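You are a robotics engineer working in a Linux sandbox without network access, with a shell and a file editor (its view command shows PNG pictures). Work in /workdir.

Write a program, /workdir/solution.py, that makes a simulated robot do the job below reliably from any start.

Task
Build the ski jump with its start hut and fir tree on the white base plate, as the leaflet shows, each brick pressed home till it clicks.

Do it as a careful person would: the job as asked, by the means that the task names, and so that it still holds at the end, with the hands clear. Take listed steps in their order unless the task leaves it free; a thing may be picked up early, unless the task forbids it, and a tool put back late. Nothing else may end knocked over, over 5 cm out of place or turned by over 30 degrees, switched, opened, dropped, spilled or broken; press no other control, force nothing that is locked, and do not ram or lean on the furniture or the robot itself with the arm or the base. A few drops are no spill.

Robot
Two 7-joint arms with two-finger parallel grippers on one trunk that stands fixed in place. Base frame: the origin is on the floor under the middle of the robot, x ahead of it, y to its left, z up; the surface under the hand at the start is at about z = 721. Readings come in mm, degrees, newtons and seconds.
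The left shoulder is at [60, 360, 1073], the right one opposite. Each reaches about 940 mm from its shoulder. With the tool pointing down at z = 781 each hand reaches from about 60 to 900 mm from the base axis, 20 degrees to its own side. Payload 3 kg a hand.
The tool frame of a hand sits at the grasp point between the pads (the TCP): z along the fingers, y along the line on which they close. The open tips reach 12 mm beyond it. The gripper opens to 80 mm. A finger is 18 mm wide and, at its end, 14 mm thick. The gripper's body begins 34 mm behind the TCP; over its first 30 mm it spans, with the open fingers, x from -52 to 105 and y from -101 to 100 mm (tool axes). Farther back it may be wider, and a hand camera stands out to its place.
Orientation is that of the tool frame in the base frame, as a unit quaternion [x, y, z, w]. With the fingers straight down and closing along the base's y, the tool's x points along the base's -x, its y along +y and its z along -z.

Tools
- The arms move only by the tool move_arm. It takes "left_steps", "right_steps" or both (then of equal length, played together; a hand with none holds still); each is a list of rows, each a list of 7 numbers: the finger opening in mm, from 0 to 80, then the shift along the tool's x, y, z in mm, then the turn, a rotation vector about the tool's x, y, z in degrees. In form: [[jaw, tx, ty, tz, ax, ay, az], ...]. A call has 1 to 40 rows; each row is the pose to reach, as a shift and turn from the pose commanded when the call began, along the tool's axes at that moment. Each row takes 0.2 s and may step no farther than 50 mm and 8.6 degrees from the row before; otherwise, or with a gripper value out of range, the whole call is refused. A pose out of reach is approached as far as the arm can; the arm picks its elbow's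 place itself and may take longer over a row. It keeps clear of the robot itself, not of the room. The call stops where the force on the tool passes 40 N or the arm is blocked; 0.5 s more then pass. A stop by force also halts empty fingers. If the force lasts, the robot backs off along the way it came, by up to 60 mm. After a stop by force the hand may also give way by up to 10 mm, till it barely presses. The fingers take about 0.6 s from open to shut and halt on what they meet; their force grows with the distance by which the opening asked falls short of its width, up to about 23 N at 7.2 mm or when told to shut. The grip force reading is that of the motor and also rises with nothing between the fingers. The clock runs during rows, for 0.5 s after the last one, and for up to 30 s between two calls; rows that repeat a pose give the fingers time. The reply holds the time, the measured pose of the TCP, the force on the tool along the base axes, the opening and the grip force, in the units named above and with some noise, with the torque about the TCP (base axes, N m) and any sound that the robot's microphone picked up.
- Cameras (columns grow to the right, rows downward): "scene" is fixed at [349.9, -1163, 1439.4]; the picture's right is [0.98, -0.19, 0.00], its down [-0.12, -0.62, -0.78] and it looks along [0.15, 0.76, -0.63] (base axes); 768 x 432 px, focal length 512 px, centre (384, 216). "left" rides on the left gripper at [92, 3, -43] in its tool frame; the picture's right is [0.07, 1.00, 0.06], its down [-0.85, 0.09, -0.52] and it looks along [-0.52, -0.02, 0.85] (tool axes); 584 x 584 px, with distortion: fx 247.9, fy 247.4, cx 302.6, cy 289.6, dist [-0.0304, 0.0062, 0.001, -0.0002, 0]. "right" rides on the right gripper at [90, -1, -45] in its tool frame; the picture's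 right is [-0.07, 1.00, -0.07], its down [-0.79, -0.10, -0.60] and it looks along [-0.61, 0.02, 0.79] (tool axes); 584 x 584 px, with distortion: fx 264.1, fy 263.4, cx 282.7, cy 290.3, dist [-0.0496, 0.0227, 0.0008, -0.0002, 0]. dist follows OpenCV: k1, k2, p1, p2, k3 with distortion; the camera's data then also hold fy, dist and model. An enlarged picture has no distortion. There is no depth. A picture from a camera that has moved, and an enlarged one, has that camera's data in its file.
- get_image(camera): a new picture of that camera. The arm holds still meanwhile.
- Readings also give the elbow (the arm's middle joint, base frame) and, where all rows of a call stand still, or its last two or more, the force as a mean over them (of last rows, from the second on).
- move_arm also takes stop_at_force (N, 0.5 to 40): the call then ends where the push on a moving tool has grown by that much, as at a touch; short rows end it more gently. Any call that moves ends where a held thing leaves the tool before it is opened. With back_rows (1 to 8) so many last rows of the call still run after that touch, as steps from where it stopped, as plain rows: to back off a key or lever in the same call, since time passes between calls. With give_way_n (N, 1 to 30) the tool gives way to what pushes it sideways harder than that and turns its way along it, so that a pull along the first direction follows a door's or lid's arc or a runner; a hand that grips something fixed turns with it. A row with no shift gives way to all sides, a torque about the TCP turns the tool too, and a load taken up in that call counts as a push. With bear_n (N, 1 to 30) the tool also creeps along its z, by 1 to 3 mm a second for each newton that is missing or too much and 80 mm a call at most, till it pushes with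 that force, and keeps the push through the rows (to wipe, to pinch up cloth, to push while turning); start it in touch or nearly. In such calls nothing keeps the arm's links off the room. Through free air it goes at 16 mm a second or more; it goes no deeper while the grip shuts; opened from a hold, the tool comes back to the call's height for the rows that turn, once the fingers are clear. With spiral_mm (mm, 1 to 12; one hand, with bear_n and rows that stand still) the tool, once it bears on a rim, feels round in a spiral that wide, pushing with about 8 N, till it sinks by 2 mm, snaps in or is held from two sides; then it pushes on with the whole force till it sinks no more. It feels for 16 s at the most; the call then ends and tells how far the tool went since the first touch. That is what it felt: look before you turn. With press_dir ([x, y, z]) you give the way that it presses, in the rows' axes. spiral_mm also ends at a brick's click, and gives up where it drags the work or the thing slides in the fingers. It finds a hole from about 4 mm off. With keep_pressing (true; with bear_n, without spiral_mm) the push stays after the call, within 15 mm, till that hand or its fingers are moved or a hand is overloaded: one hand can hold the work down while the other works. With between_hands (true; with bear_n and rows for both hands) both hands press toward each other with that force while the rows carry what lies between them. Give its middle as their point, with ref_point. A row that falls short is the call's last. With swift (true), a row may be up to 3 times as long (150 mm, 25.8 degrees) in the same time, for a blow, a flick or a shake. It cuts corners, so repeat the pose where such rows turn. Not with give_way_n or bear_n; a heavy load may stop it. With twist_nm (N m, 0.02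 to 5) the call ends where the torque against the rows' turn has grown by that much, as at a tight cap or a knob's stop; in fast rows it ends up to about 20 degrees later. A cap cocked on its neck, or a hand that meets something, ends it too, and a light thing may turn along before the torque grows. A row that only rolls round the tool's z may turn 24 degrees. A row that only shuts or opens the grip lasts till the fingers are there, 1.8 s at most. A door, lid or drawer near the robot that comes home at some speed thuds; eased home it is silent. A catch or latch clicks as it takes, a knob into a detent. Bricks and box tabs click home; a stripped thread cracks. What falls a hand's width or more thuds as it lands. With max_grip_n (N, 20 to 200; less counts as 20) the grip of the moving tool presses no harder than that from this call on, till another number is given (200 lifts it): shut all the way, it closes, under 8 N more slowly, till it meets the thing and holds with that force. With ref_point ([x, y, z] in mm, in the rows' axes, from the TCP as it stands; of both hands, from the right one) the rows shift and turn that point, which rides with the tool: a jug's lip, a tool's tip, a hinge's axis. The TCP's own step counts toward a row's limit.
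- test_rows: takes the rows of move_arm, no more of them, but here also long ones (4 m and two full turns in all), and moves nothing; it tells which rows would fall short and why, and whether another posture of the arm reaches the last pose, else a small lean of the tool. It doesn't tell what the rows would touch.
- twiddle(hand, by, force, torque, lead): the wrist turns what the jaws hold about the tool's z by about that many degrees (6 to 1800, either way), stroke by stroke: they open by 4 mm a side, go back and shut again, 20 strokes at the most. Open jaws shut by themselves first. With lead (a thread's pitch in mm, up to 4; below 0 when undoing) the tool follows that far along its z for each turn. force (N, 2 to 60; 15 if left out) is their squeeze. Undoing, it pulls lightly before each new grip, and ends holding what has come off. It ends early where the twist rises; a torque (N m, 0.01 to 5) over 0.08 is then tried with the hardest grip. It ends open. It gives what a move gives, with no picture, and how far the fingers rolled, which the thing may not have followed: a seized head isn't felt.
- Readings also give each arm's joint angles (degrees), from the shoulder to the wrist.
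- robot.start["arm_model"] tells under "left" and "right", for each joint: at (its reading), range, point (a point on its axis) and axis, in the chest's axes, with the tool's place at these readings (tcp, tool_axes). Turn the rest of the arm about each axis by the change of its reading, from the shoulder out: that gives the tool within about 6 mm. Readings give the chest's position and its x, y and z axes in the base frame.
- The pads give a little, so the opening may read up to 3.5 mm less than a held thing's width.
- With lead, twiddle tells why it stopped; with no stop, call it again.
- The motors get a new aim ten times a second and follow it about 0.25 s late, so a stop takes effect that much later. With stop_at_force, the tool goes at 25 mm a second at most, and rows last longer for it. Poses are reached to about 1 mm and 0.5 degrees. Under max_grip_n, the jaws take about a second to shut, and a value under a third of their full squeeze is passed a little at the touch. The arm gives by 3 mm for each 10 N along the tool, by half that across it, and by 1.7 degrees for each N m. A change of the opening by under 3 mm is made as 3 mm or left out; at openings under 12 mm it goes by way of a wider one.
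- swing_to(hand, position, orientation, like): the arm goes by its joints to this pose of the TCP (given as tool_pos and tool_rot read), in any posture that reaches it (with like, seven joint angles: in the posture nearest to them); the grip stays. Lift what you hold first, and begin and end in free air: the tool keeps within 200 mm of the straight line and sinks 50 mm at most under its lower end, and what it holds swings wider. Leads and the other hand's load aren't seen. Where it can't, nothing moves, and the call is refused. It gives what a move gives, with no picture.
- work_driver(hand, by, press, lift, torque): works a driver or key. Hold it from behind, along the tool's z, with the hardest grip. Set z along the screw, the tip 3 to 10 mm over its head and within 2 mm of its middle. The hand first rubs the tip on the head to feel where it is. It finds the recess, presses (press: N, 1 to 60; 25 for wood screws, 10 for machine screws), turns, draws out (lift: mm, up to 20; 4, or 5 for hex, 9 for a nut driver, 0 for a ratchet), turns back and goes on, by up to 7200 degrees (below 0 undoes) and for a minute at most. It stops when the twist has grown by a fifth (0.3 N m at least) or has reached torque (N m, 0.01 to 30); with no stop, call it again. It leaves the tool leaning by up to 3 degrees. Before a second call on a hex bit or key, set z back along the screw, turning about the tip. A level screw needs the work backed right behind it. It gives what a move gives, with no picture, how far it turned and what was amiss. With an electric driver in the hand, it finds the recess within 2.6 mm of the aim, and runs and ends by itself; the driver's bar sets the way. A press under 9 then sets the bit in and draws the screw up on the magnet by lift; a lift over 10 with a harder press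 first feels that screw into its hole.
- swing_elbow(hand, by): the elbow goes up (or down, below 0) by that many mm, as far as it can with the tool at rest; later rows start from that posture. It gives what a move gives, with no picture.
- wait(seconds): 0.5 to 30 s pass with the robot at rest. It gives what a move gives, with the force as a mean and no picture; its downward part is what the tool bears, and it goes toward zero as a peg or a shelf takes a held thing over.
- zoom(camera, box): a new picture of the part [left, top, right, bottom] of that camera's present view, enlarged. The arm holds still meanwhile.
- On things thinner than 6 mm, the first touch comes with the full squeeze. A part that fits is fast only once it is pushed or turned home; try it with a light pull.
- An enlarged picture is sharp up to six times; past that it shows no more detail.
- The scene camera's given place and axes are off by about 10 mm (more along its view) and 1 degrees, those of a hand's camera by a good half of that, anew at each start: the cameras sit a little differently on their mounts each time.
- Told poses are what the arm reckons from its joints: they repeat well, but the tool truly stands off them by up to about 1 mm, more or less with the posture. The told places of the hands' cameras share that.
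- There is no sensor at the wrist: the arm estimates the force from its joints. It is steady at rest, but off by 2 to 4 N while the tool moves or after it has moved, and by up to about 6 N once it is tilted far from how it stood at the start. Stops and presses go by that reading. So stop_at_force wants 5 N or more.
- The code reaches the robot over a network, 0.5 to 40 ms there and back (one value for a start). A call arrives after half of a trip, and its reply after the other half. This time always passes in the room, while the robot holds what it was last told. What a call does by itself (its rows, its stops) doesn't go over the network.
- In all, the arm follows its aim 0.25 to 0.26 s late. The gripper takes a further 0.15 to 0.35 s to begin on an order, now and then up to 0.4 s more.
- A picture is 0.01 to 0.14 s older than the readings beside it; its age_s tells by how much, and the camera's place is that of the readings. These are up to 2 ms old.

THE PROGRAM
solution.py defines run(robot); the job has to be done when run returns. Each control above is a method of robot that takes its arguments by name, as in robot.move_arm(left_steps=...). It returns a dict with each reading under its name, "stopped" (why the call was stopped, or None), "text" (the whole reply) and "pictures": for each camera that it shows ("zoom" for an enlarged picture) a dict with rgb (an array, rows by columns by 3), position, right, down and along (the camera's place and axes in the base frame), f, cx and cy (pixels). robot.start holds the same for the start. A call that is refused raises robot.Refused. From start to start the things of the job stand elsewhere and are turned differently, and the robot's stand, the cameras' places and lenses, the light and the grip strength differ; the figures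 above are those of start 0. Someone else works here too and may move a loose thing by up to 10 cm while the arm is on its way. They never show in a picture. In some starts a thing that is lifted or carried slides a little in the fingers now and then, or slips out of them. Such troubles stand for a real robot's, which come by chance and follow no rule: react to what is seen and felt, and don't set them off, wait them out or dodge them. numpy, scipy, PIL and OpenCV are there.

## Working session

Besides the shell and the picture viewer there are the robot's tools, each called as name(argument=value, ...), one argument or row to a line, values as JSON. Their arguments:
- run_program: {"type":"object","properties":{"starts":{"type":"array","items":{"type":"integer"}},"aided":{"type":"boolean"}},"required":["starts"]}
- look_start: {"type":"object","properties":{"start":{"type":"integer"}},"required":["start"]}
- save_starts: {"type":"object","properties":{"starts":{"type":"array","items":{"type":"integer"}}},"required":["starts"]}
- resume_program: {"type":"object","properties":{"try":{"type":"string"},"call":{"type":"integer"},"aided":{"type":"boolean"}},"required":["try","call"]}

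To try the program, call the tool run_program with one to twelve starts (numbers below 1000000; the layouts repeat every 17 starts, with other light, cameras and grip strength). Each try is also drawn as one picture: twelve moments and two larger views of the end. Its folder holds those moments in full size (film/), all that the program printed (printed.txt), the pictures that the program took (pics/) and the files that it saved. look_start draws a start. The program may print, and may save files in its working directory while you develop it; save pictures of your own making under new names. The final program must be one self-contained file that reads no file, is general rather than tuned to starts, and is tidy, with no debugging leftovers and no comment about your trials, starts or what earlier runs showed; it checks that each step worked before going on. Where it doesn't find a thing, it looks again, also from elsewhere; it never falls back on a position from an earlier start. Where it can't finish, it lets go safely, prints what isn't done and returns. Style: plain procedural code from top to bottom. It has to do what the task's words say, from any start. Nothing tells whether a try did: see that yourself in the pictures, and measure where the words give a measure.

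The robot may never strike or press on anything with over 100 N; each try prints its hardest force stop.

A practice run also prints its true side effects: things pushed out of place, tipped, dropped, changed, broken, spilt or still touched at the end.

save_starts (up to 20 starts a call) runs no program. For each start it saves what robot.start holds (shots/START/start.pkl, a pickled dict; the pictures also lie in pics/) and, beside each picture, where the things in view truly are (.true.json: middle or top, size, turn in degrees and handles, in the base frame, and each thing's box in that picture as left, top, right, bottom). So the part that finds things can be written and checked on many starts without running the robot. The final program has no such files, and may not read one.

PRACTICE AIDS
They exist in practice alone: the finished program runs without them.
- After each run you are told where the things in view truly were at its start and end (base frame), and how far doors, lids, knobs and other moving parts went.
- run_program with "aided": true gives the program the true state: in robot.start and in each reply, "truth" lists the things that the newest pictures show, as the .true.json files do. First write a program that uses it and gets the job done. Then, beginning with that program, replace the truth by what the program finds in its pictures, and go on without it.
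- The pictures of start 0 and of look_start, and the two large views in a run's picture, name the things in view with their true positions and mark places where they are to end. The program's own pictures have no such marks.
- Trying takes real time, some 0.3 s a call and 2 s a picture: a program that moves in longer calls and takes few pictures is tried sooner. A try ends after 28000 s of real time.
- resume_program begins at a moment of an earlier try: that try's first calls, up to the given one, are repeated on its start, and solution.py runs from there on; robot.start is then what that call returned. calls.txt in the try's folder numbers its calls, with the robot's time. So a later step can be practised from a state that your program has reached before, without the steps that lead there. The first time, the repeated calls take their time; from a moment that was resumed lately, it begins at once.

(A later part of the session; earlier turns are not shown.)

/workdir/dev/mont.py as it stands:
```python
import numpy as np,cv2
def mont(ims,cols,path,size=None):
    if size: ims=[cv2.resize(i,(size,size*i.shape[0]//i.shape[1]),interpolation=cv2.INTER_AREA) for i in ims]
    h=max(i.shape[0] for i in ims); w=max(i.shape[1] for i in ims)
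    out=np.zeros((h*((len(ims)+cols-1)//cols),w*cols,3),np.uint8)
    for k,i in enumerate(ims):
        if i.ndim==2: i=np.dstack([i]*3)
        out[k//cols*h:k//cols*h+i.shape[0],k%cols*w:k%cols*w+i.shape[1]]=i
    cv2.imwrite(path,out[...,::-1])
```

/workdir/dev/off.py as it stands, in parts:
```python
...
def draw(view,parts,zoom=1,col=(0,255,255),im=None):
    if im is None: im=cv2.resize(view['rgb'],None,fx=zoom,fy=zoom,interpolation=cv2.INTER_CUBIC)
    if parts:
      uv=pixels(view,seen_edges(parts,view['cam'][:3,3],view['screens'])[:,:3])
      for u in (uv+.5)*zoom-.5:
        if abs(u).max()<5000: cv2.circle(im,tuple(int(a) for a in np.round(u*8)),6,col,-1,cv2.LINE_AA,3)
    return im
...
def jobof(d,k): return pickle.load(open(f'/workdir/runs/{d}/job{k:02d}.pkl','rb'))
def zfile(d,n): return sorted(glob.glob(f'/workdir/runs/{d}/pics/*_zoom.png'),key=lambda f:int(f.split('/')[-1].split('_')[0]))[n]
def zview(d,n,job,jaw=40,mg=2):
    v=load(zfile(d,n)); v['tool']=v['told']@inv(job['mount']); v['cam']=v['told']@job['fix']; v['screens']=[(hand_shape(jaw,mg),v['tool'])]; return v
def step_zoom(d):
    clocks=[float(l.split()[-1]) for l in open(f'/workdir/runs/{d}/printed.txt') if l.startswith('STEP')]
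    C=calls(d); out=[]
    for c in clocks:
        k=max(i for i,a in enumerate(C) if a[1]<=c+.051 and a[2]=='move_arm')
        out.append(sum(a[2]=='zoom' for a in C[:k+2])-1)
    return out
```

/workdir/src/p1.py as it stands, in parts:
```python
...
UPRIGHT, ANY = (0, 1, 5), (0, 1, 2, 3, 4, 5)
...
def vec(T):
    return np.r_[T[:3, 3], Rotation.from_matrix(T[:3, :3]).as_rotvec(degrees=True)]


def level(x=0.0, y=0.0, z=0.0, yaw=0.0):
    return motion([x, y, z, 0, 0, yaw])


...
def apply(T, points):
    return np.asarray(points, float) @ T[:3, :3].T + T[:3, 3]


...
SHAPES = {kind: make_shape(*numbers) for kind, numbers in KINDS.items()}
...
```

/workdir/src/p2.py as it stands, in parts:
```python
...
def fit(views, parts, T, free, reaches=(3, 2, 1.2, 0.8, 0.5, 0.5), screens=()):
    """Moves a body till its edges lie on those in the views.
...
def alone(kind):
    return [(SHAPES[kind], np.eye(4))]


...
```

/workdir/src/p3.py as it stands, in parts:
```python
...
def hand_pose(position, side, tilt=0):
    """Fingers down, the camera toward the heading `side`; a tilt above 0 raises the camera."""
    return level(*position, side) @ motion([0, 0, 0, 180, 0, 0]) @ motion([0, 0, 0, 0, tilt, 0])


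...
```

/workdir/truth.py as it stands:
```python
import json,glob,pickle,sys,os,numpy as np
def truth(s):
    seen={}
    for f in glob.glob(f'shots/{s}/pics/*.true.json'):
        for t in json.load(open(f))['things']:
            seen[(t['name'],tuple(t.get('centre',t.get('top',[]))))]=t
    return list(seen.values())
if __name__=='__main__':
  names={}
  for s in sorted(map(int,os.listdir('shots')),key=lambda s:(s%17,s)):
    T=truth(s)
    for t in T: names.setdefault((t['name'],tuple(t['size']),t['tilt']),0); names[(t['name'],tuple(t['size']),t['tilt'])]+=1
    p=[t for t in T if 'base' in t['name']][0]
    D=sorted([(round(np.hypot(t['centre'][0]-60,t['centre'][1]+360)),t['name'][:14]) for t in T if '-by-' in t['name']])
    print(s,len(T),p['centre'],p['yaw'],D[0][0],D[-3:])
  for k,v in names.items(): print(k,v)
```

run_program(
  starts=[0,1,4],
  aided=true,
)

```text
start 0: the program ran to its end; ended at 236 s after 168 calls; force stops 0; side effects: none; picture: runs/018_start0/film.png
truly, at the start (base frame, mm): white base plate middle [567.0, -448.0, 727.0], turned 130.0 degrees; grey two-by-four brick middle [541.0, -629.0, 733.0], turned 136.0 degrees; grey two-by-two brick middle [401.0, -418.0, 733.0], turned 82.0 degrees; blue two-by-three sloped brick middle [388.0, -249.0, 733.0], turned -58.0 degrees; red two-by-four brick middle [648.0, -668.0, 733.0], turned -125.0 degrees; blue two-by-three sloped brick middle [702.0, -613.0, 733.0], turned 59.0 degrees; grey two-by-two brick middle [586.0, -704.0, 733.0], turned 142.0 degrees; blue two-by-three sloped brick middle [782.0, -771.0, 733.0], turned -55.0 degrees; blue one-by-two building tile middle [349.0, -337.0, 724.0], turned -86.0 degrees; orange two-by-two sloped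 brick middle [519.0, -551.0, 733.0], turned 93.0 degrees; yellow three-by-four building plate middle [796.0, -636.0, 727.0], turned 25.0 degrees; red one-by-two window frame middle [641.0, -577.0, 743.0], turned -51.0 degrees; red one-by-two window frame middle [435.0, -138.0, 743.0], turned 139.0 degrees; black two-by-four building plate middle [282.0, -148.0, 727.0], turned -54.0 degrees; brown two-by-two brick middle [484.0, -265.0, 733.0], turned -61.0 degrees; red two-by-two sloped brick middle [527.0, -307.0, 733.0], turned 92.0 degrees
truly, at the end (base frame, mm): white base plate middle [567.0, -448.0, 727.0], turned 130.0 degrees; grey two-by-four brick middle [668.0, -349.0, 733.0], turned -180.0 degrees; grey two-by-two brick middle [401.0, -418.0, 733.0], turned 82.0 degrees; blue two-by-three sloped brick middle [388.0, -249.0, 733.0], turned -58.0 degrees; red two-by-four brick middle [648.0, -668.0, 733.0], turned -125.0 degrees; blue two-by-three sloped brick middle [702.0, -613.0, 733.0], turned 59.0 degrees; grey two-by-two brick middle [586.0, -704.0, 733.0], turned 142.0 degrees; blue two-by-three sloped brick middle [782.0, -771.0, 733.0], turned -55.0 degrees; blue one-by-two building tile middle [349.0, -337.0, 724.0], turned -86.0 degrees; orange two-by-two sloped brick middle [519.0, -551.0, 733.0], turned 93.0 degrees; yellow three-by-four building plate middle [796.0, -636.0, 727.0], turned 25.0 degrees; red one-by-two window frame middle [641.0, -577.0, 743.0], turned -51.0 degrees; red one-by-two window frame middle [435.0, -138.0, 743.0], turned 139.0 degrees; black two-by-four building plate middle [282.0, -148.0, 727.0], turned -54.0 degrees; brown two-by-two brick middle [484.0, -265.0, 733.0], turned -61.0 degrees; red two-by-two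 sloped brick middle [527.0, -307.0, 733.0], turned 92.0 degrees

start 1: the program ran to its end; ended at 715 s after 534 calls; force stops 0; side effects: none; picture: runs/018_start1/film.png
truly, at the start (base frame, mm): white base plate middle [625.0, -280.0, 730.0], turned 139.0 degrees; grey two-by-four brick middle [364.0, -89.0, 737.0], turned 115.0 degrees; grey two-by-two brick middle [453.0, -278.0, 737.0], turned 144.0 degrees; blue two-by-three sloped brick middle [797.0, -569.0, 737.0], turned -114.0 degrees; red two-by-four brick middle [389.0, -33.0, 737.0], turned -46.0 degrees; blue two-by-three sloped brick middle [673.0, -496.0, 737.0], turned 131.0 degrees; grey two-by-two brick middle [537.0, -36.0, 737.0], turned 152.0 degrees; blue two-by-three sloped brick middle [709.0, -574.0, 737.0], turned -37.0 degrees; blue one-by-two building tile middle [475.0, -133.0, 728.0], turned -49.0 degrees; orange two-by-two sloped brick middle [847.0, -453.0, 737.0], turned 156.0 degrees; yellow three-by-four building plate middle [927.0, -470.0, 730.0], turned -45.0 degrees; red one-by-two window frame middle [657.0, -434.0, 746.0], turned -49.0 degrees; red one-by-two window frame middle [506.0, -85.0, 746.0], turned 138.0 degrees; black two-by-four building plate middle [304.0, -110.0, 730.0], turned -66.0 degrees; brown two-by-two brick middle [456.0, -22.0, 737.0], turned -26.0 degrees; red two-by-two sloped brick middle [525.0, -174.0, 737.0], turned 127.0 degrees
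truly, at the end (base frame, mm): white base plate middle [626.0, -285.0, 730.0], turned 137.0 degrees; grey two-by-four brick middle [557.0, -264.0, 743.0], turned -43.0 degrees; grey two-by-two brick middle [592.0, -297.0, 743.0], turned 47.0 degrees; blue two-by-three sloped brick middle [621.0, -325.0, 743.0], turned -43.0 degrees; red two-by-four brick middle [557.0, -264.0, 762.0], turned 137.0 degrees; blue two-by-three sloped brick middle [598.0, -303.0, 762.0], turned -43.0 degrees; grey two-by-two brick middle [546.0, -253.0, 782.0], turned 137.0 degrees; blue two-by-three sloped brick middle [575.0, -281.0, 782.0], turned -43.0 degrees; blue one-by-two building tile middle [645.0, -347.0, 735.0], turned 46.0 degrees; orange two-by-two sloped brick middle [662.0, -363.0, 743.0], turned 137.0 degrees; yellow three-by-four building plate middle [551.0, -259.0, 794.0], turned -133.0 degrees; red one-by-two window frame middle [562.0, -236.0, 817.0], turned -43.0 degrees; red one-by-two window frame middle [529.0, -271.0, 817.0], turned 137.0 degrees; black two-by-four building plate middle [546.0, -253.0, 839.0], turned -133.0 degrees; brown two-by-two brick middle [683.0, -295.0, 743.0], turned -43.0 degrees; red two-by-two sloped brick middle [557.0, -241.0, 852.0], turned 47.0 degrees

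start 4: the program ran to its end; ended at 335 s after 270 calls; force stops 0; side effects: none; picture: runs/018_start4/film.png
truly, at the start (base frame, mm): white base plate middle [667.0, -317.0, 727.0], turned 133.0 degrees; grey two-by-four brick middle [774.0, -736.0, 733.0], turned 126.0 degrees; grey two-by-two brick middle [512.0, -231.0, 733.0], turned 133.0 degrees; blue two-by-three sloped brick middle [681.0, -670.0, 733.0], turned -22.0 degrees; red two-by-four brick middle [638.0, -599.0, 733.0], turned 138.0 degrees; blue two-by-three sloped brick middle [556.0, -526.0, 733.0], turned 110.0 degrees; grey two-by-two brick middle [742.0, -618.0, 733.0], turned 149.0 degrees; blue two-by-three sloped brick middle [474.0, -6.0, 733.0], turned 117.0 degrees; blue one-by-two building tile middle [456.0, -208.0, 725.0], turned -86.0 degrees; orange two-by-two sloped brick middle [366.0, -42.0, 733.0], turned 130.0 degrees; yellow three-by-four building plate middle [300.0, -151.0, 727.0], turned -45.0 degrees; red one-by-two window frame middle [662.0, -564.0, 743.0], turned -47.0 degrees; red one-by-two window frame middle [455.0, -158.0, 743.0], turned 113.0 degrees; black two-by-four building plate middle [784.0, -449.0, 727.0], turned -75.0 degrees; brown two-by-two brick middle [503.0, -114.0, 733.0], turned -30.0 degrees; red two-by-two sloped brick middle [446.0, -324.0, 733.0], turned 123.0 degrees
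truly, at the end (base frame, mm): white base plate middle [672.0, -321.0, 727.0], turned 134.0 degrees; grey two-by-four brick middle [605.0, -296.0, 740.0], turned -46.0 degrees; grey two-by-two brick middle [593.0, -285.0, 778.0], turned -46.0 degrees; blue two-by-three sloped brick middle [681.0, -670.0, 733.0], turned -22.0 degrees; red two-by-four brick middle [605.0, -296.0, 759.0], turned 134.0 degrees; blue two-by-three sloped brick middle [665.0, -360.0, 740.0], turned -46.0 degrees; grey two-by-two brick middle [638.0, -331.0, 740.0], turned 44.0 degrees; blue two-by-three sloped brick middle [643.0, -337.0, 759.0], turned -46.0 degrees; blue one-by-two building tile middle [687.0, -383.0, 731.0], turned -136.0 degrees; orange two-by-two sloped brick middle [366.0, -42.0, 733.0], turned 130.0 degrees; yellow three-by-four building plate middle [300.0, -151.0, 727.0], turned -45.0 degrees; red one-by-two window frame middle [662.0, -564.0, 743.0], turned -47.0 degrees; red one-by-two window frame middle [455.0, -158.0, 743.0], turned 113.0 degrees; black two-by-four building plate middle [784.0, -449.0, 727.0], turned -75.0 degrees; brown two-by-two brick middle [503.0, -114.0, 733.0], turned -30.0 degrees; red two-by-two sloped brick middle [446.0, -324.0, 733.0], turned 123.0 degrees
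```

```bash
cd /workdir; dev/lg 018_start0 | sed -n '/^missing/,$p' | grep -v -E '^ (press|steer|dab|at|model|new) ' | cut -c1-150 | head -24; echo ======; dev/lg 018_start1 | grep -v -E '^ (press|steer|dab|at|model|new|down|seen|unload|swung) |^right_|^chest' | sed -n "/^STEP ('blue', 'tile/,\$p" | cut -c1-120; echo =====;  dev/lg 018_start4 | sed -n "/^STEP ('blue', 'tile/,\$p" | cut -c1-150 | head -70
```

```text
missing [] 20 61.0
STEP ('grey', '2x4 brick', 2, 2, 0, 0) 61.0
 take 2x4 brick [541.61 -628.27 136.3 ] twist -60 cost 0.0 jaw 45.7 G [0 0 13.6 -0 0 0 ]
 seen [0.39 -0.33 -0.32 0.02] 0.84
 down [0.02 -0.35 -0.32 0.17 -0.19 -0.1 ] [0 0.9 -0.3]
 shut 31.6 23.0 [0 0.9 -0.2]
 put down [667.15 -347.41 720.79 0 0 180 ]
 unload [0.4 -0.6 1.1]
 take 2x4 brick [667.15 -347.41 180 ] twist -46 cost 0.0 jaw 45.7 G [0 0 13.6 -0 0 0 ]
 seen [-0.35 0.25 0.07 0.21] 0.85
 down [0 -0.64 0.36 0.11 -0.11 0.09] [-0.2 0.6 -0.5]
 shut 31.6 23.0 [-0.4 0.5 -0.6]
 put down [667.15 -347.41 720.79 0 0 180 ]
 unload [-0.2 0.4 -0.7]
 take 2x4 brick [667.15 -347.41 180 ] twist -46 cost 0.0 jaw 45.7 G [0 0 13.6 -0 0 0 ]
 seen [-0.31 0.46 0.07 0.19] 0.85
 down [0.16 -0.43 0.16 0.11 -0.11 0.19] [-0.1 0.5 0.3]
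 shut 31.6 23.0 [-0.1 0.4 0.2]
 put down [667.15 -347.41 720.79 0 0 180 ]
 unload [0.7 0.1 0.6]
 take 2x4 brick [667.15 -347.41 180 ] twist -46 cost 0.0 jaw 45.7 G [0 0 13.6 -0 0 0 ]
 seen [-0.07 0.07 0.15 0.17] 0.84
 down [-0.28 0.08 0.15 0.11 -0.11 0.06] [0 -0.1 0.5]
 shut 31.6 23.0 [0.3 -0.1 0.4]
======
STEP ('blue', 'tile', 9.5, 2, 0, 90) 282.0
 take tile [475.04 -133.73 130.73] twist -33 cost 1.68 jaw 45.7 G [0 0 14.9 -0 -0 90 ]
 shut 31.0 41.9 [-0.1 -0.7 3.2]
 in hand [0.3 0.11 -0.46 1.19 -0.11 -0.44] 0.83 1
 slack -1.0 side 0 twist 93 [-5.5, 35.4, 6.9, 117.1, -9.1, 28.3, -131.1]
 in hand [0.11 -0.2 0.18 0.01 -0.51 -0.54] 0.84 1
 slack -1.4 side 1 twist 93 [-3.6, 35.0, 5.2, 117.9, -9.3, 26.8, -130.8]
 in hand [-0.03 0.13 -0.03 0.21 0.08 0 ] 0.84 1
 slack -1.4 side 1 twist 93 [-4.3, 34.9, 5.8, 118.0, -10.1, 27.0, -130.8]
 in hand [-0.16 0.22 -0.2 -0.23 0.84 1.19] 0.82 1
 slack -1.0 side 0 twist 91 [-4.2, 34.6, 5.8, 118.6, -11.0, 26.7, -129.4]
 in hand [0.12 -0.28 0.25 0.07 -0.43 -0.63] 0.82 1
 slack -1.2 side 0 twist 92 [-4.0, 34.5, 5.5, 118.9, -8.5, 26.2, -130.1]
 in hand [0.04 0.16 -0.06 0.28 -0.4 -0.39] 0.83 1
 slack -4.4 side 1 twist 92 [-4.3, 34.5, 5.8, 119.0, -9.6, 26.1, -129.6]
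 put down [404.78 -102.63 725.73 0 0 90 ]
 take tile [404.78 -102.63 90 ] twist 98 cost 1.54 jaw 45.7 G [0 0 14.9 -0 0 -90 ]
 shut 31.0 42.0 [0.5 -0.5 1.6]
 in hand [0.32 1.09 -1.14 0.67 0.08 0.78] 0.81 1
 slack -0.1 side -1 twist 90 [-5.4, 34.5, 6.9, 118.7, -9.4, 27.4, -129.1]
 seated [0.03 0.23 0.14 -0.26 -0.1 -0.31] 0.9
 heard click
 seated [0.02 0.41 -0.41 1.5 0.12 -0.32] 0.95
STEP ('blue', '2x3 slope', 3.5, 2, 6, 0) 395.1
 take 2x3 slope [709.28 -573.77 -36.99] twist 116 cost 1.44 jaw 45.7 G [0 0 19.01 -0 0 0 ]
 shut 30.7 41.9 [0.3 -0.7 3.8]
 in hand [-1.04 0.35 -2.04 0.3 -0.54 -0.09] 0.81 1
 slack 42.9 side 0 twist 83 [-2.4, 21.7, 11.0, 133.4, -10.0, 25.7, -120.6]
 heard click
 seated [-2.42 0.09 0.88 -0.02 -0.06 -0.25] 0.58
STEP ('yellow', '3x4 plate', 1.5, 2, 9, 90) 418.3
 take 3x4 plate [927.34 -470.53 134.76] twist 127 cost 4.57 jaw 78.39972375637907 G [3.97 2.29 16.57 -45.39 -12.16 -143.
 shut 46.6 41.6 [0.9 -1.2 2.8]
 put down [780.68 -522.62 725.73 0 0 90 ]
 take 3x4 plate [780.68 -522.62 90 ] twist 58 cost 1.46 jaw 61.7 G [0 0 13.5 -0 -0 180 ]
 gone 3x4 plate [780.68 -522.62]
 take 3x4 plate [787.41 -534.04 121.25] twist 90 cost 1.53 jaw 61.7 G [0 0 13.5 -0 -0 180 ]
 shut 46.6 41.7 [0.5 -0.9 1.9]
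 in hand [0.68 -0.21 -1.22 -0.06 -0.12 -0.07] 0.86 1
 slack 2.6 side -90 twist -10 [24.4, 17.4, -11.0, 137.3, 6.9, 26.1, -39.8]
 heard click
 seated [0.13 -0 -0.17 -0.4 0.17 -0.17] 0.85
STEP ('orange', '2x2 slope', 11, 2, 0, 180) 464.5
 take 2x2 slope [846.09 -454.48 155.81] twist 118 cost 2.56 jaw 45.7 G [0 0 19.01 -0 -0 180 ]
 shut 30.7 41.8 [-0.6 -0.2 0 ]
 in hand [0.73 -0.32 -0.64 -0.24 1.34 -0.24] 0.86 1
 slack 3.4 side 0 twist 92 [-4.7, 36.0, 4.7, 114.8, -6.2, 29.4, -133.0]
 heard click
 seated [0.5 -0.01 0.17 0.15 -1.65 0.03] 0.86
STEP ('red', 'window', 1, 3.5, 10, 0) 487.1
 take window [656.4 -433.68 130.75] twist 3 cost 1.5 jaw 45.7 G [0 0 29 -0 -0 90]
 shut 31.7 41.4 [0.4 -1.2 2.9]
 in hand [0.13 0.35 -1.77 -0.21 0.14 -0.03] 0.86 1
 slack 14.5 side -90 twist -12 [28.4, 16.5, -13.4, 134.4, 7.2, 29.7, -38.1]
 heard click
 seated [-0.12 0.3 -0.13 -0.2 -0.29 -0.02] 0.88
STEP ('red', 'window', 1, 0.5, 10, 0) 508.6
 take window [505.28 -86.51 137.79] twist -29 cost 1.39 jaw 45.7 G [0 0 29 -0 -0 90]
 shut 31.7 41.9 [-0.8 -0.9 1.5]
 in hand [0.2 -0.43 0.12 0.15 0.1 -0.12] 0.86 1
 slack 12.7 side -90 twist -9 [26.1, 11.5, -14.3, 142.3, 6.0, 26.6, -40.8]
 heard click
 seated [0.22 0.29 -0.22 -1.08 -0.18 -0.13] 0.82
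STEP ('brown', '2x2 brick', 9, 6, 0, 0) 528.2
 take 2x2 brick [456.29 -22.07 63.94] twist 68 cost 1.46 jaw 45.7 G [0 0 20.55 -0 0 -90 ]
 shut 30.7 42.1 [-0.3 1.3 2.4]
 in hand [-0.58 0.36 0.48 0.34 -0.08 0.05] 0.83 1
 slack 3.8 side 0 twist 86 [8.9, 38.7, -2.7, 108.9, 2.5, 32.5, -132.5]
 heard click
 seated [-0.36 -0.09 -0.55 -0.26 -0.97 0.17] 0.77
STEP ('black', '2x4 plate', 1, 2, 16, 90) 552.7
 take 2x4 plate [304.02 -111.76 113.85] twist 23 cost 1.35 jaw 45.7 G [0 0 13.5 -0 -0 180 ]
 gone 2x4 plate [304.02 -111.76]
 take 2x4 plate [304.3 -110.06 113.36] twist 23 cost 1.35 jaw 45.7 G [0 0 13.5 -0 -0 180 ]
 shut 30.7 42.2 [-0.7 -0.6 1.8]
 in hand [0.96 -0.23 -0.68 -0.39 -0.11 -0.03] 0.75 1
 slack 36.2 side -90 twist -10 [16.8, 10.6, -4.2, 138.2, 0.9, 31.5, -35.7]
 heard click
 seated [0.81 0.08 -0.12 -0.52 -0.25 -0.17] 0.78
STEP ('red', '2x2 slope', 1, 3, 17, 90) 579.3
 take 2x2 slope [524.29 -175.07 127.15] twist -120 cost 0.23 jaw 45.7 G [6.85 0 13.6 -0 0 0 ]
 shut 31.2 42.1 [0.9 -1 1.3]
 put down [514.5 -154.95 725.73 0 0 150 ]
 take 2x2 slope [514.5 -154.95 150 ] twist 81 cost 1.31 jaw 45.7 G [0 0 19.01 -0 -0 180 ]
 shut 30.7 41.8 [-0.4 -1.2 2.7]
 in hand [0.86 -0.15 -0.59 -0.31 1.03 0.5 ] 0.79 1
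 slack 7.2 side -90 twist -12 [-1.3, 11.1, 14.4, 135.4, -5.7, 34.3, -30.0]
 heard click
 seated [0.29 -0.11 -0.21 -0.86 0.09 -0.66] 0.85
STEP ('red', '2x2 slope', 1, 1, 17, -90) 630.2
 take 2x2 slope [812.23 -652.7 -40.44] twist 116 cost 0.43 jaw 45.7 G [-2.07 0 15.52 -0 -15 0 ]
 shut 31.0 41.8 [1.8 -0.7 2 ]
 put down [754.68 -575.76 725.73 -0 -0 -90 ]
 take 2x2 slope [754.68 -575.76 -90 ] twist 62 cost 1.15 jaw 45.7 G [0 0 19.01 -0 0 0 ]
 shut 30.7 41.7 [0.3 -1.4 0.7]
 in hand [-0.31 0.21 -1.86 -0.06 -0.21 -0.16] 0.72 1
 slack 8.9 side -90 twist -9 [-2.2, 7.4, 13.1, 140.5, -3.7, 32.5, -33.1]
 heard click
 seated [-0.04 0.27 -0.16 0.77 -0.48 -0.49] 0.77
STEP ('green', '4x4 plate', 9, 6, 3, 0) 673.2
 take 4x4 plate [751.6 -387.04 36.1 ] twist 83 cost 1.64 jaw 77.7 G [0 0 13.5 -0 0 -90 ]
 shut 62.6 41.8 [0.2 -0.3 2.9]
 in hand [-0.45 0.3 -1.13 0.37 0.15 -0.16] 0.83 1
 slack 17.7 side 0 twist 86 [-12.7, 39.4, 19.0, 108.5, -21.5, 35.7, -116.5]
 heard click
 seated [-0.32 -0.11 -0.38 -0.23 0.21 0.01] 0.78
STEP ('green', '2x2 brick', 9, 6, 4, 0) 697.0
 take 2x2 brick [437.2 -206.87 51.78] twist -105 cost 1.49 jaw 45.7 G [0 0 20.55 -0 -0 90 ]
 shut 30.7 42.3 [1.4 -0.8 2.3]
 heard thud
 STOP 713.9 stopped in row 5 (right hand): the held thing left the tool; the commanded pose is now the measured one [481
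Not built: green 2x2 brick, green round brick
=====
STEP ('blue', 'tile', 9.5, 2, 0, 90) 245.0
 take tile [454.69 -208.96 93.39] twist 27 cost 0.0 jaw 29.7 G [-0 -0 13.6 -0 -0 180 ]
 at [455 -209 789] off [0.1 -0.4 -0.4 -0 0.2 0.1] tw 27 [-2 18 18 150 -22 14 -56]
 seen [-1.13 -0.57 1.02 0.1 ] 0.95
 down [0.15 -0.06 -0.11 -0.16 -0 0.08] [-0.3 -0.6 -0.7]
 shut 15.0 19.8 [-0.3 -0.5 -0.8]
 put down [497.97 -234.66 721.39 0 0 30 ]
 at [498 -235 787] off [0.4 -0.3 -0.3 -0.1 0.1 0 ] tw -31 [8 20 6 144 -8 16 -8]
 unload [0.2 -1.3 0.6]
 take tile [497.97 -234.66 30 ] twist 59 cost 1.38 jaw 45.7 G [0 0 14.9 -0 0 -90 ]
 at [498 -235 790] off [-0.1 -0.1 0 -0.1 -0.1 -0.2] tw 59 [-12 22 23 143 -28 18 -83]
 seen [0.44 -1.87 1.08 -0.09] 0.91
 down [0.23 0.46 -0.21 0.06 0.1 0.07] [-0.4 -1.2 1.1]
 shut 31.2 20.5 [-0.4 -1.2 1.2]
 at [683 -383 770] off [0.3 -0.2 -0.7 -0.1 0 -0.2] tw 90 [-25 43 23 108 -28 35 -117]
 in hand [-0.56 1.17 -0.78 1.09 -0.23 -0.23] 0.88 1
 model [1.04 -0.16 0.75 -0.04 0.25 0.04] 0.83 859
 slack -1.0 side 0 twist 91 [-24.7, 43.2, 22.7, 107.6, -27.8, 34.8, -117.4]
 steer [-0.09 -0.69 5.6 -0.17 0.18 -0.03] [-0.2 -0.3 0.1]
 dab [0.21 -0.29 2.6 -0.06 0.13 -0.03] [-2.1 -0.2 5.5] aim [0.04 0.35]
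 press -1.0 [0.21 -0.39 0.3 -0.06 0.13 -0.03] [-1.7 0.2 5.4]
 press -2.8 [0.51 -0.39 0 -0.06 0.13 -0.03] [-2 0.3 7 ]
 press -4.6 [0.41 -0.39 -0.1 0.01 -0.27 -0.18] [-1.7 -1 10.5]
 press -6.1 [0.41 -0.39 -0.1 0.06 -0.17 -0.18] [-3.8 0.6 13.5]
 heard click
 unload [0.1 -0.5 -0.4]
 model [1.14 -0.79 -0.24 -0.05 0.32 0.27] 0.84 967
 seated [-0 -0.04 0.2 0.65 0.04 -0 ] 0.93
 at [686 -387 772] off [-0.1 -0.5 0 0.1 -0 -0.1] tw 91 [-25 43 23 107 -28 35 -118]
 press 3.2 [-0.43 -0.39 2.81 0.11 -0.05 -0.07] [0.6 -0.1 -0.1]
 press 1.4 [-0.03 -0.29 1.71 0.11 -0.05 -0.07] [0.6 -0.3 -0.2]
 press -0.4 [-0.33 -0.69 -0.69 0.11 -0.05 -0.07] [0.8 -0.3 0.1]
 press -2.2 [-0.23 -0.69 -0.79 0.11 -0.05 -0.07] [-0.7 -0.4 3.6]
 press -4.0 [0.07 -0.69 -0.99 0.11 -0.05 -0.07] [-1.1 -0.6 5.6]
 press -5.8 [0.67 -0.39 -0.89 0.06 -0.15 -0.07] [-0.2 0.2 8.9]
 press -7.6 [0.67 -0.39 -0.99 0.06 -0.15 -0.07] [-2.7 -0.1 13.3]
 press -9.4 [0.77 -0.39 -0.99 0.06 -0.15 -0.07] [-4.8 0.1 18.2]
 press -11.2 [0.77 -0.39 -0.99 0.08 -0.41 -0.07] [-3.1 0.4 18.9]
 press -13.0 [0.77 -0.39 -0.99 0.08 -0.41 -0.07] [-5 0.2 23.2]
 press -14.8 [0.87 -0.39 -1.09 0.03 -0.51 0.04] [-4.6 0.6 26.8]
 model [1 0.57 0.03 -0.04 0.22 -0.01] 0.83 1083
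 seated [0.03 0.07 -0.13 1.15 -0.07 -0.02] 0.96
 at [688 -388 772] off [0.4 -0.5 0.1 0 -0 -0.1] tw 91 [-25 44 23 107 -28 35 -118]
 press 3.2 [-0.03 -0.86 2.88 0 -0 -0.06] [-0.3 -0.8 0.2]
 press 1.4 [0.27 -0.76 1.68 0 -0 -0.06] [-0.4 -1.1 -0.1]
 press -0.4 [-0.03 -0.76 -0.42 0 -0 -0.06] [-0.1 -0.8 0.6]
 press -2.2 [0.17 -0.76 -0.72 0 -0 -0.06] [-1.3 -0.9 4.4]
 press -4.0 [0.17 -0.76 -0.82 0.06 -0.15 -0.06] [0.4 -0.4 6.1]
 press -5.8 [0.17 -0.76 -0.82 0.06 -0.15 -0.06] [-1.4 -0.8 10.2]
 press -7.6 [0.27 -0.86 -0.82 0.06 -0.15 -0.06] [-3.3 -0.7 14.4]
 press -9.4 [0.27 -0.86 -0.92 0.06 -0.15 -0.06] [-5.5 -0.7 19.3]
 press -11.2 [0.37 -0.86 -0.92 0.01 -0.26 -0.06] [-3.6 -0.3 19.8]
 press -13.0 [0.37 -0.86 -0.92 -0.08 -0.47 -0.06] [-2.6 0.2 23.4]
 model [0.09 0.26 0.17 -0.03 0.21 -0.03] 0.82 1083
 seated [0.04 0.1 -0.16 1.08 0.04 0.07] 0.97
 at [687 -388 772] off [-0.1 -0.9 -0.1 -0.1 0 -0 ] tw 91 [-25 44 23 107 -28 36 -118]
 press 3.2 [-0.65 -0.96 3.01 -0.06 0.15 -0.03] [0.5 0.4 -0.3]
 press 1.4 [-0.35 -0.76 1.41 -0.11 0.05 -0.03] [0.4 0.6 0 ]
 press -0.4 [-0.25 -0.76 -0.69 -0.06 0.15 -0.03] [0.8 0.3 -0.1]
 press -2.2 [-0.05 -0.86 -0.89 -0.11 0.05 -0.03] [0.3 0.3 2 ]
 press -4.0 [0.05 -0.86 -0.99 -0.11 0.05 -0.03] [-1.2 0.1 6 ]
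 press -5.8 [0.55 -0.96 -0.89 -0.11 0.05 -0.03] [-2.3 0.3 10.2]
 press -7.6 [1.15 -1.06 -1.19 -0.2 -0.17 -0.03] [-1.6 -1 13.8]
 press -9.4 [1.25 -1.06 -1.19 -0.2 -0.17 -0.03] [-2.8 -1.1 15.7]
 press -11.2 [1.25 -1.06 -1.19 -0.14 -0.32 -0.03] [-2 -0.5 19 ]
 press -13.0 [1.25 -1.06 -1.29 -0.14 -0.32 -0.03] [-3.9 -0.5 23 ]
 press -14.8 [1.35 -1.06 -1.29 -0.14 -0.32 -0.03] [-5.9 -0.5 27.3]
Not built: blue tile, blue 2x3 slope, yellow 3x4 plate, orange 2x2 slope, red window, red window, brown 2x2 brick, black 2x4 plate, red 2x2 slope, red
```

View /workdir/runs/018_start1/film.png

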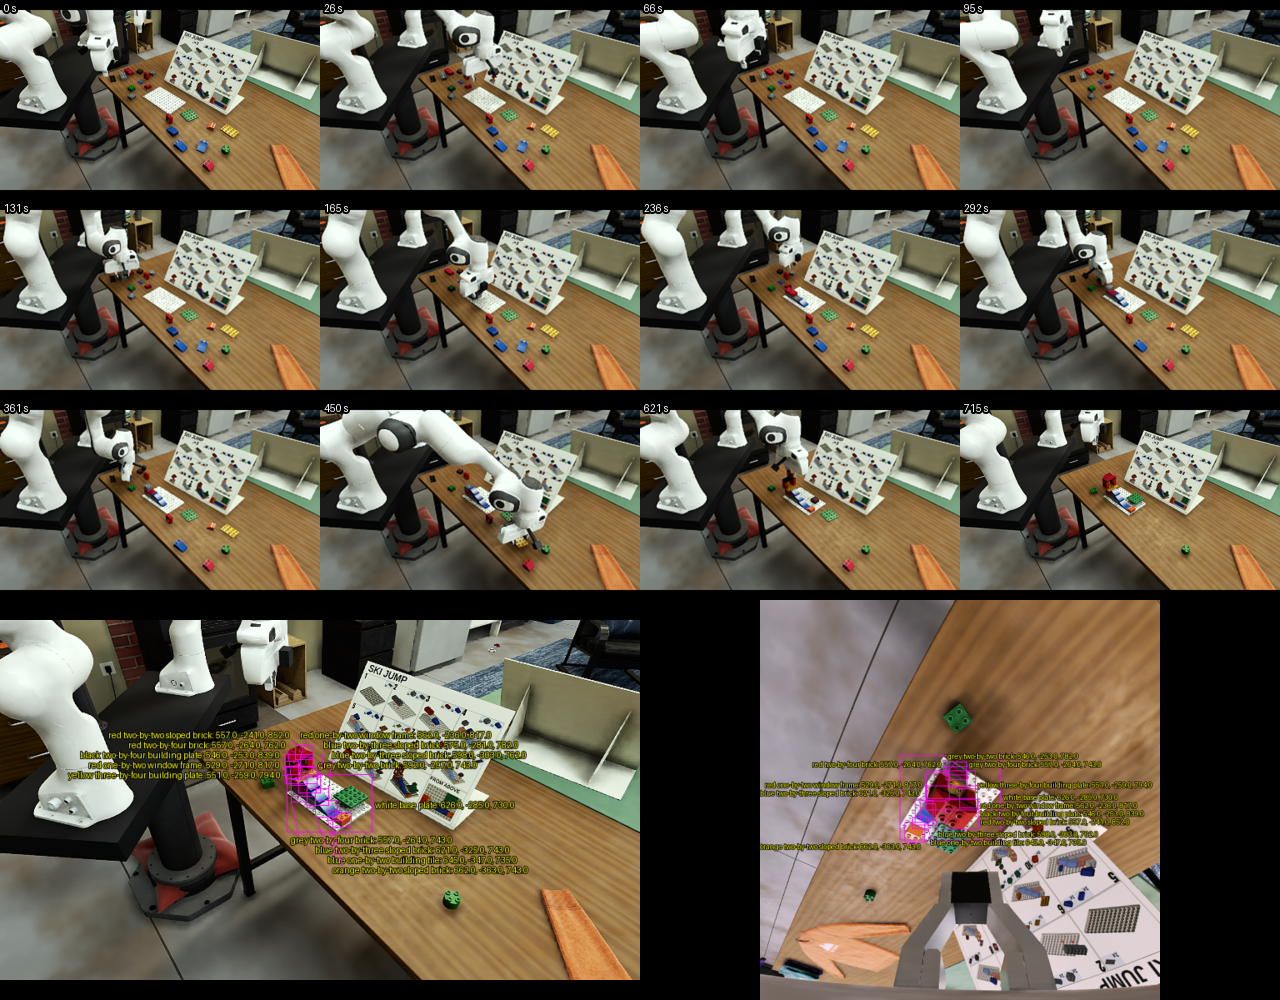

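```bash
cd /workdir; dev/lg 018_start0 | sed -n '1,/^missing/p' | grep -E '^(leaflet|cal)' ; cat > /tmp/a.py <<'EOF'
exec(open('/workdir/dev/off.py').read())
job=jobof('018_start0',0)
for p in job['loose']: print(p['kind'],vec(p['T'])[[0,1,5]].round(),round(p['score'],2),round(p['weight']),len(p['tints']), apply(inv(job['plate']),p['T'][:3,3]).round()) if p['score']<0.72 or p['kind']=='tile' else 0
print(vec(inv(job['plate'])@job['easel'][0][1]))
EOF
python /tmp/a.py; dev/lg 018_start1 | sed -n "/^STEP ('blue', 'tile/,/put down/p" | grep -v ' at ' | cut -c1-110 | head -34
```

```text
leaflet [710.39 -308.37 737.41 0 0 -73.08] 0.5991859257006256
cal [563.42 -439.42 736.78 0.13 -0.26 129.86]
cal [559.64 -451.14 737.27 -0.16 -0.46 129.86]
cal [562.96 -451.23 735.97 0.32 0.38 129.89]
cal [566.73 -447.33 720.23 0.02 -0.27 130.05]
cal [567.44 -447.56 720.87 0.02 0.24 129.92]
cal [567.36 -447.52 720.69 0.36 -0.15 130.02]
calibrated [-2.52 -2.93 17.8 -0.08 -0.03 -0.26 567.15 -447.41 720.79 -49.98] [0.31 0.87 0.9 0.31 0.55 0.73] [0.16 0.2 0.2 0.02 0.05 0.06]
leaflet [745.4 -301.44 720.79 0 0 -72.33] 0.876829312275074
2x2 brick [ 484. -265.   30.] 0.72 57 2 [-193.   54.    0.]
tile [ 349. -337.   94.] 0.96 35 2 [-225.  -96.    0.]
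2x4 plate [ 282. -148.  126.] 0.62 96 2 [-412.  -26.    0.]
2x2 brick [ 473. -419.   40.] 0.52 22 1 [-82. -54.   0.]
[  2.85 230.37   0.     0.     0.   -22.35]
STEP ('blue', 'tile', 9.5, 2, 0, 90) 282.0
 take tile [475.04 -133.73 130.73] twist -33 cost 1.68 jaw 45.7 G [0 0 14.9 -0 -0 90 ]
 seen [0.56 -2.11 -0.24 0.24] 0.89
 down [0.01 -0.35 -0.11 0.17 0.19 0.26] [-0.6 -0.2 2.7]
 shut 31.0 41.9 [-0.1 -0.7 3.2]
 in hand [0.3 0.11 -0.46 1.19 -0.11 -0.44] 0.83 1
 model [-0.19 0.23 0.39 -0.13 -0.13 0.05] 0.81 707
 slack -1.0 side 0 twist 93 [-5.5, 35.4, 6.9, 117.1, -9.1, 28.3, -131.1]
 steer [-0.06 -0.43 6.55 -0.11 0.05 -0.11] [2.3 -0.7 1.6]
 dab [1.04 -0.33 4.25 -0.15 -0.06 -0.11] [-2.6 -2.1 7.9] aim [0.03 0.21]
 dab [0.24 -0.13 4.25 -0.08 -0.2 -0.1 ] [-0.4 1.1 8.1] aim [-0.49 0.38]
 dab [0.04 -0.13 4.25 -0.15 -0.06 -0.11] [-1.2 -0.1 6.7] aim [-0.61 0.44]
 in hand [0.11 -0.2 0.18 0.01 -0.51 -0.54] 0.84 1
 model [-0.85 -0.76 0.27 -0.03 -0.12 -0.45] 0.82 704
 slack -1.4 side 1 twist 93 [-3.6, 35.0, 5.2, 117.9, -9.3, 26.8, -130.8]
 steer [0.02 0.15 6.53 -0.37 0.23 -0.2 ] [0 -0.4 2.3]
 dab [0.62 0.15 4.13 -0.37 0.23 -0.09] [-1.7 0 6.8] aim [-0.01 -0.07]
 dab [0.52 -0.65 4.43 0.16 -0.33 -0.09] [-1.6 0 5.8] aim [-0.32 -0.15]
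 dab [-0.28 -0.05 4.13 0.17 0.04 0.27] [-0.2 -0.8 6.7] aim [-0.58 0.18]
 in hand [-0.03 0.13 -0.03 0.21 0.08 0 ] 0.84 1
 model [-1.26 -0.59 -0.17 -0.06 -0.13 -0.38] 0.82 696
 slack -1.4 side 1 twist 93 [-4.3, 34.9, 5.8, 118.0, -10.1, 27.0, -130.8]
 steer [0.38 -0.3 6.25 -0.23 0.18 0.18] [1 -0.2 2 ]
 dab [0.58 -0.3 4.25 -0.16 0.03 0.19] [-0.9 -1.7 7.2] aim [-0.19 0.15]
 dab [0.18 0.1 4.25 -0.09 -0.12 -0.32] [-1.9 -0.7 7.7] aim [-0.48 0.3 ]
 dab [-0.02 -0.1 4.35 -0.06 -0.01 0.19] [-1.2 -1 7.4] aim [-0.57 0.25]
 in hand [-0.16 0.22 -0.2 -0.23 0.84 1.19] 0.82 1
 model [-0.52 -0.07 0.05 -0.02 -0.14 -0.17] 0.83 707
 slack -1.0 side 0 twist 91 [-4.2, 34.6, 5.8, 118.6, -11.0, 26.7, -129.4]
 steer [0.1 -0.09 6.61 -0.39 -0.01 -0.04] [1.5 -0.9 1.3]
 dab [0.8 -0.19 4.11 0.12 0.04 -0.03] [-0.2 -1.5 5.7] aim [-0.05 0.04]
 dab [-0.3 0.01 3.81 0.12 0.04 -0.03] [-1.5 -1.5 7.1] aim [-0.45 0.14]
 dab [0 0.11 3.71 0.12 0.04 -0.03] [-1.3 0.4 5.6] aim [-0.3 0.13]
 in hand [0.12 -0.28 0.25 0.07 -0.43 -0.63] 0.82 1
```

```bash
cd /workdir; cat dev/mont.py; cat > /tmp/a.py <<'EOF'
exec(open('/workdir/dev/off.py').read())
d='018_start1'
job=jobof(d,6)
n=step_zoom(d)[6]
print(n, [ (k,zfile(d,k).split('/')[-1]) for k in range(n,n+5)])
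ims=[]
for k in (n+1,n+2,n+3):
    v=zview(d,k,job,33,-0.5)
    ims.append(v['rgb'])
cv2.imwrite('/tmp/m.png',np.hstack([cv2.resize(i,(584,584)) for i in ims])[...,::-1])
EOF
python /tmp/a.py
```

```text
import numpy as np,cv2
def mont(ims,cols,path,size=None):
    if size: ims=[cv2.resize(i,(size,size*i.shape[0]//i.shape[1]),interpolation=cv2.INTER_AREA) for i in ims]
    h=max(i.shape[0] for i in ims); w=max(i.shape[1] for i in ims)
    out=np.zeros((h*((len(ims)+cols-1)//cols),w*cols,3),np.uint8)
    for k,i in enumerate(ims):
        if i.ndim==2: i=np.dstack([i]*3)
        out[k//cols*h:k//cols*h+i.shape[0],k%cols*w:k%cols*w+i.shape[1]]=i
    cv2.imwrite(path,out[...,::-1])
53 [(53, '217_zoom.png'), (54, '221_zoom.png'), (55, '228_zoom.png'), (56, '229_zoom.png'), (57, '237_zoom.png')]
```

View /tmp/m.png

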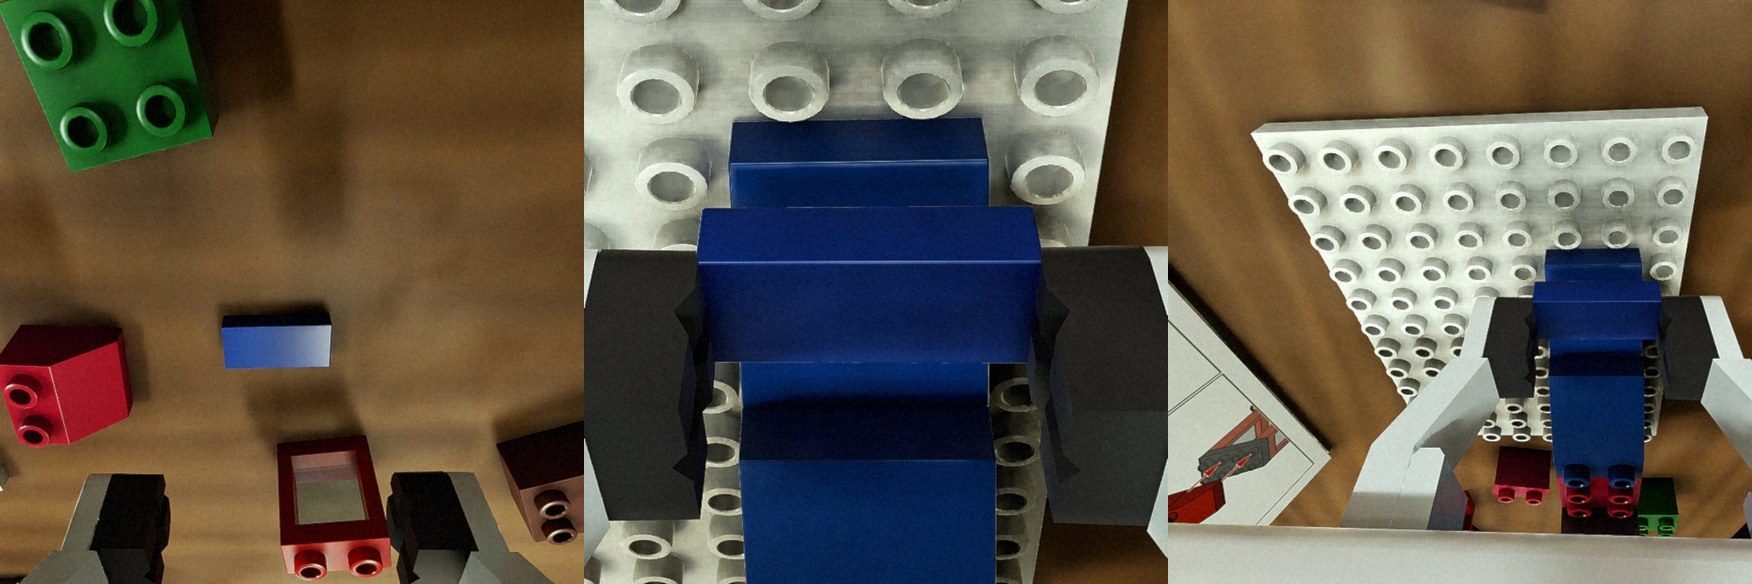

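```bash
cd /workdir; dev/lg 018_start1 | sed -n "/^STEP ('blue', 'tile/,/^STEP ('blue', '2x3/p" | grep -v ' at ' | cut -c1-100 | tail -n +35 | head -42; echo; dev/lg 018_start1 | grep -E 'STEP|steer|dab' | awk '/STEP/{printf "\n%s %s %s:",$2,$3,$4} /steer/{printf " s%s",$4} /dab/{printf " %s",$4}'; cat > /tmp/a.py <<'EOF'
exec(open('/workdir/dev/off.py').read())
d='018_start1'
job=jobof(d,6)
v=zview(d,55,job,33,-0.5)
G=level(yaw=90)@hand_pose([0,0,14.9],0)
T=v['tool']@inv(G)
for r in ((3,2,1.2,.8),(.8,.5,.4)): T,s,n=fit([v],alone('tile'),T,ANY,r)
print(vec(inv(v['tool']@inv(G))@T),s,n)
im=draw(v,[(SHAPES['tile'],T)],3)
cv2.imwrite('/tmp/m.png',np.clip(im[560:1160,250:1480,::-1]*2.0,0,255))
EOF
python /tmp/a.py
```

```text
 model [-0.66 -0.42 -0 -0.13 -0.17 -0.13] 0.83 699
 slack -1.2 side 0 twist 92 [-4.0, 34.5, 5.5, 118.9, -8.5, 26.2, -130.1]
 steer [0.4 -0.63 6.58 -0.28 0.08 -0.03] [1.1 -0.4 0.5]
 dab [0.9 -0.13 4.08 -0.25 -0.18 -0.02] [0.9 -1.3 6.3] aim [-0.2 0.32]
 dab [0.1 -0.33 3.98 -0.1 -0.11 -0.02] [-1.9 -0.3 8.6] aim [-0.65 0.38]
 dab [-0.3 0.47 4.08 0.3 -0.02 -0.02] [-0.8 -0.3 7.8] aim [-0.71 0.55]
 in hand [0.04 0.16 -0.06 0.28 -0.4 -0.39] 0.83 1
 model [-0.29 -0.71 0.04 0.3 0.18 0.25] 0.33 707
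 model [-1.99 -0.79 -0.06 -0.09 -0.13 -0.48] 0.81 696
 slack -4.4 side 1 twist 92 [-4.3, 34.5, 5.8, 119.0, -9.6, 26.1, -129.6]
 steer [-0.04 -0.18 6.23 -0.14 -0.12 0.06] [1.1 -0.4 2.3]
 dab [1.06 -0.58 4.03 -0.04 -0.16 0.07] [-1.8 -1 8.4] aim [0.02 0.09]
 dab [0.26 0.52 4.03 -0.02 0.2 0.06] [-2 -1.8 7.8] aim [-0.51 0.38]
 dab [-0.34 -0.58 4.23 0.08 0.16 0.06] [-3 0.2 8.1] aim [-0.64 0.13]
 put down [404.78 -102.63 725.73 0 0 90 ]
 unload [0.5 -0.9 2.2]
 take tile [404.78 -102.63 90 ] twist 98 cost 1.54 jaw 45.7 G [0 0 14.9 -0 0 -90 ]
 seen [-1.77 -1.03 0.52 0.29] 0.89
 down [0.09 0.41 -0.35 -0.46 -0.12 0.06] [0.5 -0.5 1.6]
 shut 31.0 42.0 [0.5 -0.5 1.6]
 in hand [0.32 1.09 -1.14 0.67 0.08 0.78] 0.81 1
 model [-1.53 0.13 0.01 -0.06 -0.1 -0.08] 0.81 717
 slack -0.1 side -1 twist 90 [-5.4, 34.5, 6.9, 118.7, -9.4, 27.4, -129.1]
 steer [0.64 -0.63 5.94 -0.34 0.3 0.23] [1.3 -1 3.7]
 dab [-0.26 -0.23 3.04 -0.25 -0.11 -0.02] [0.4 1.1 6.6] aim [-0.32 0.31]
 press -1.0 [0.04 -0.03 1.74 -0.25 -0.11 -0.02] [-2.3 1.1 3.1]
 press -2.8 [0.54 0.07 0.44 -0.15 -0.15 0.09] [-3.8 1 4.8]
 press -4.6 [0.54 0.07 0.44 -0.19 -0.26 0.09] [-3.8 -0.9 8.3]
 press -6.4 [0.54 0.07 0.44 -0.23 -0.36 -0.02] [-2.2 -0.9 9.8]
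 press -8.1 [0.54 0.07 0.44 -0.23 -0.36 -0.02] [-4.2 1.1 14.4]
 unload [0.3 -0.4 0.5]
 model [1.61 -0.73 -0.24 -0.04 -0.08 -0.24] 0.81 852
 seated [0.03 0.23 0.14 -0.26 -0.1 -0.31] 0.9
 press 3.2 [0.39 -1.02 3.57 -0.32 0.12 -0.05] [-0.5 -0.3 0.8]
 press 1.4 [0.49 -0.72 2.47 -0.36 0.02 -0.05] [-0.7 -0.5 1 ]
 press -0.4 [0.49 -0.62 1.47 -0.36 0.02 -0.05] [-0.7 0 4 ]
 heard click
 press -2.2 [0.59 -0.62 0.97 -0.36 0.02 -0.05] [-1.4 -2 6.8]
 model [-0.11 1.25 0.13 0.02 -0.11 0 ] 0.79 900
 seated [0.02 0.41 -0.41 1.5 0.12 -0.32] 0.95
STEP ('blue', '2x3 slope', 3.5, 2, 6, 0) 395.1


('grey', '2x4 brick',: s6.27 3.27
('grey', '2x2 brick',: s6.7 2.9
('red', '2x4 brick',: s6.91 3.31
('blue', '2x3 slope',: s6.72 3.02
('grey', '2x2 brick',: s6.57 3.07
('blue', '2x3 slope',: s6.12 2.92
('blue', 'tile', 9.5,: s6.55 4.25 4.25 4.25 s6.53 4.13 4.43 4.13 s6.25 4.25 4.25 4.35 s6.61 4.11 3.81 3.71 s6.58 4.08 3.98 4.08 s6.23 4.03 4.03 4.23 s5.94 3.04
('blue', '2x3 slope',: s6.03 2.83
('yellow', '3x4 plate',: s5.94 3.14
('orange', '2x2 slope',: s6.53 3.13
('red', 'window', 1,: s6.15 2.65
('red', 'window', 1,: s6.59 2.69
('brown', '2x2 brick',: s6.29 3.09
('black', '2x4 plate',: s7.06 3.06
('red', '2x2 slope',: s6.17 3.27
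('red', '2x2 slope',: s7.08 3.18
('green', '4x4 plate',: s6.98 3.88 3.08
('green', '2x2 brick',:[-0.3  -0.11 -0.46 -1.19  0.11 -0.44] 0.8324535702658313 91[ WARN:0@0.343] global loadsave.cpp:1063 imwrite_ Unsupported depth image for selected encoder is fallbacked to CV_8U.
```

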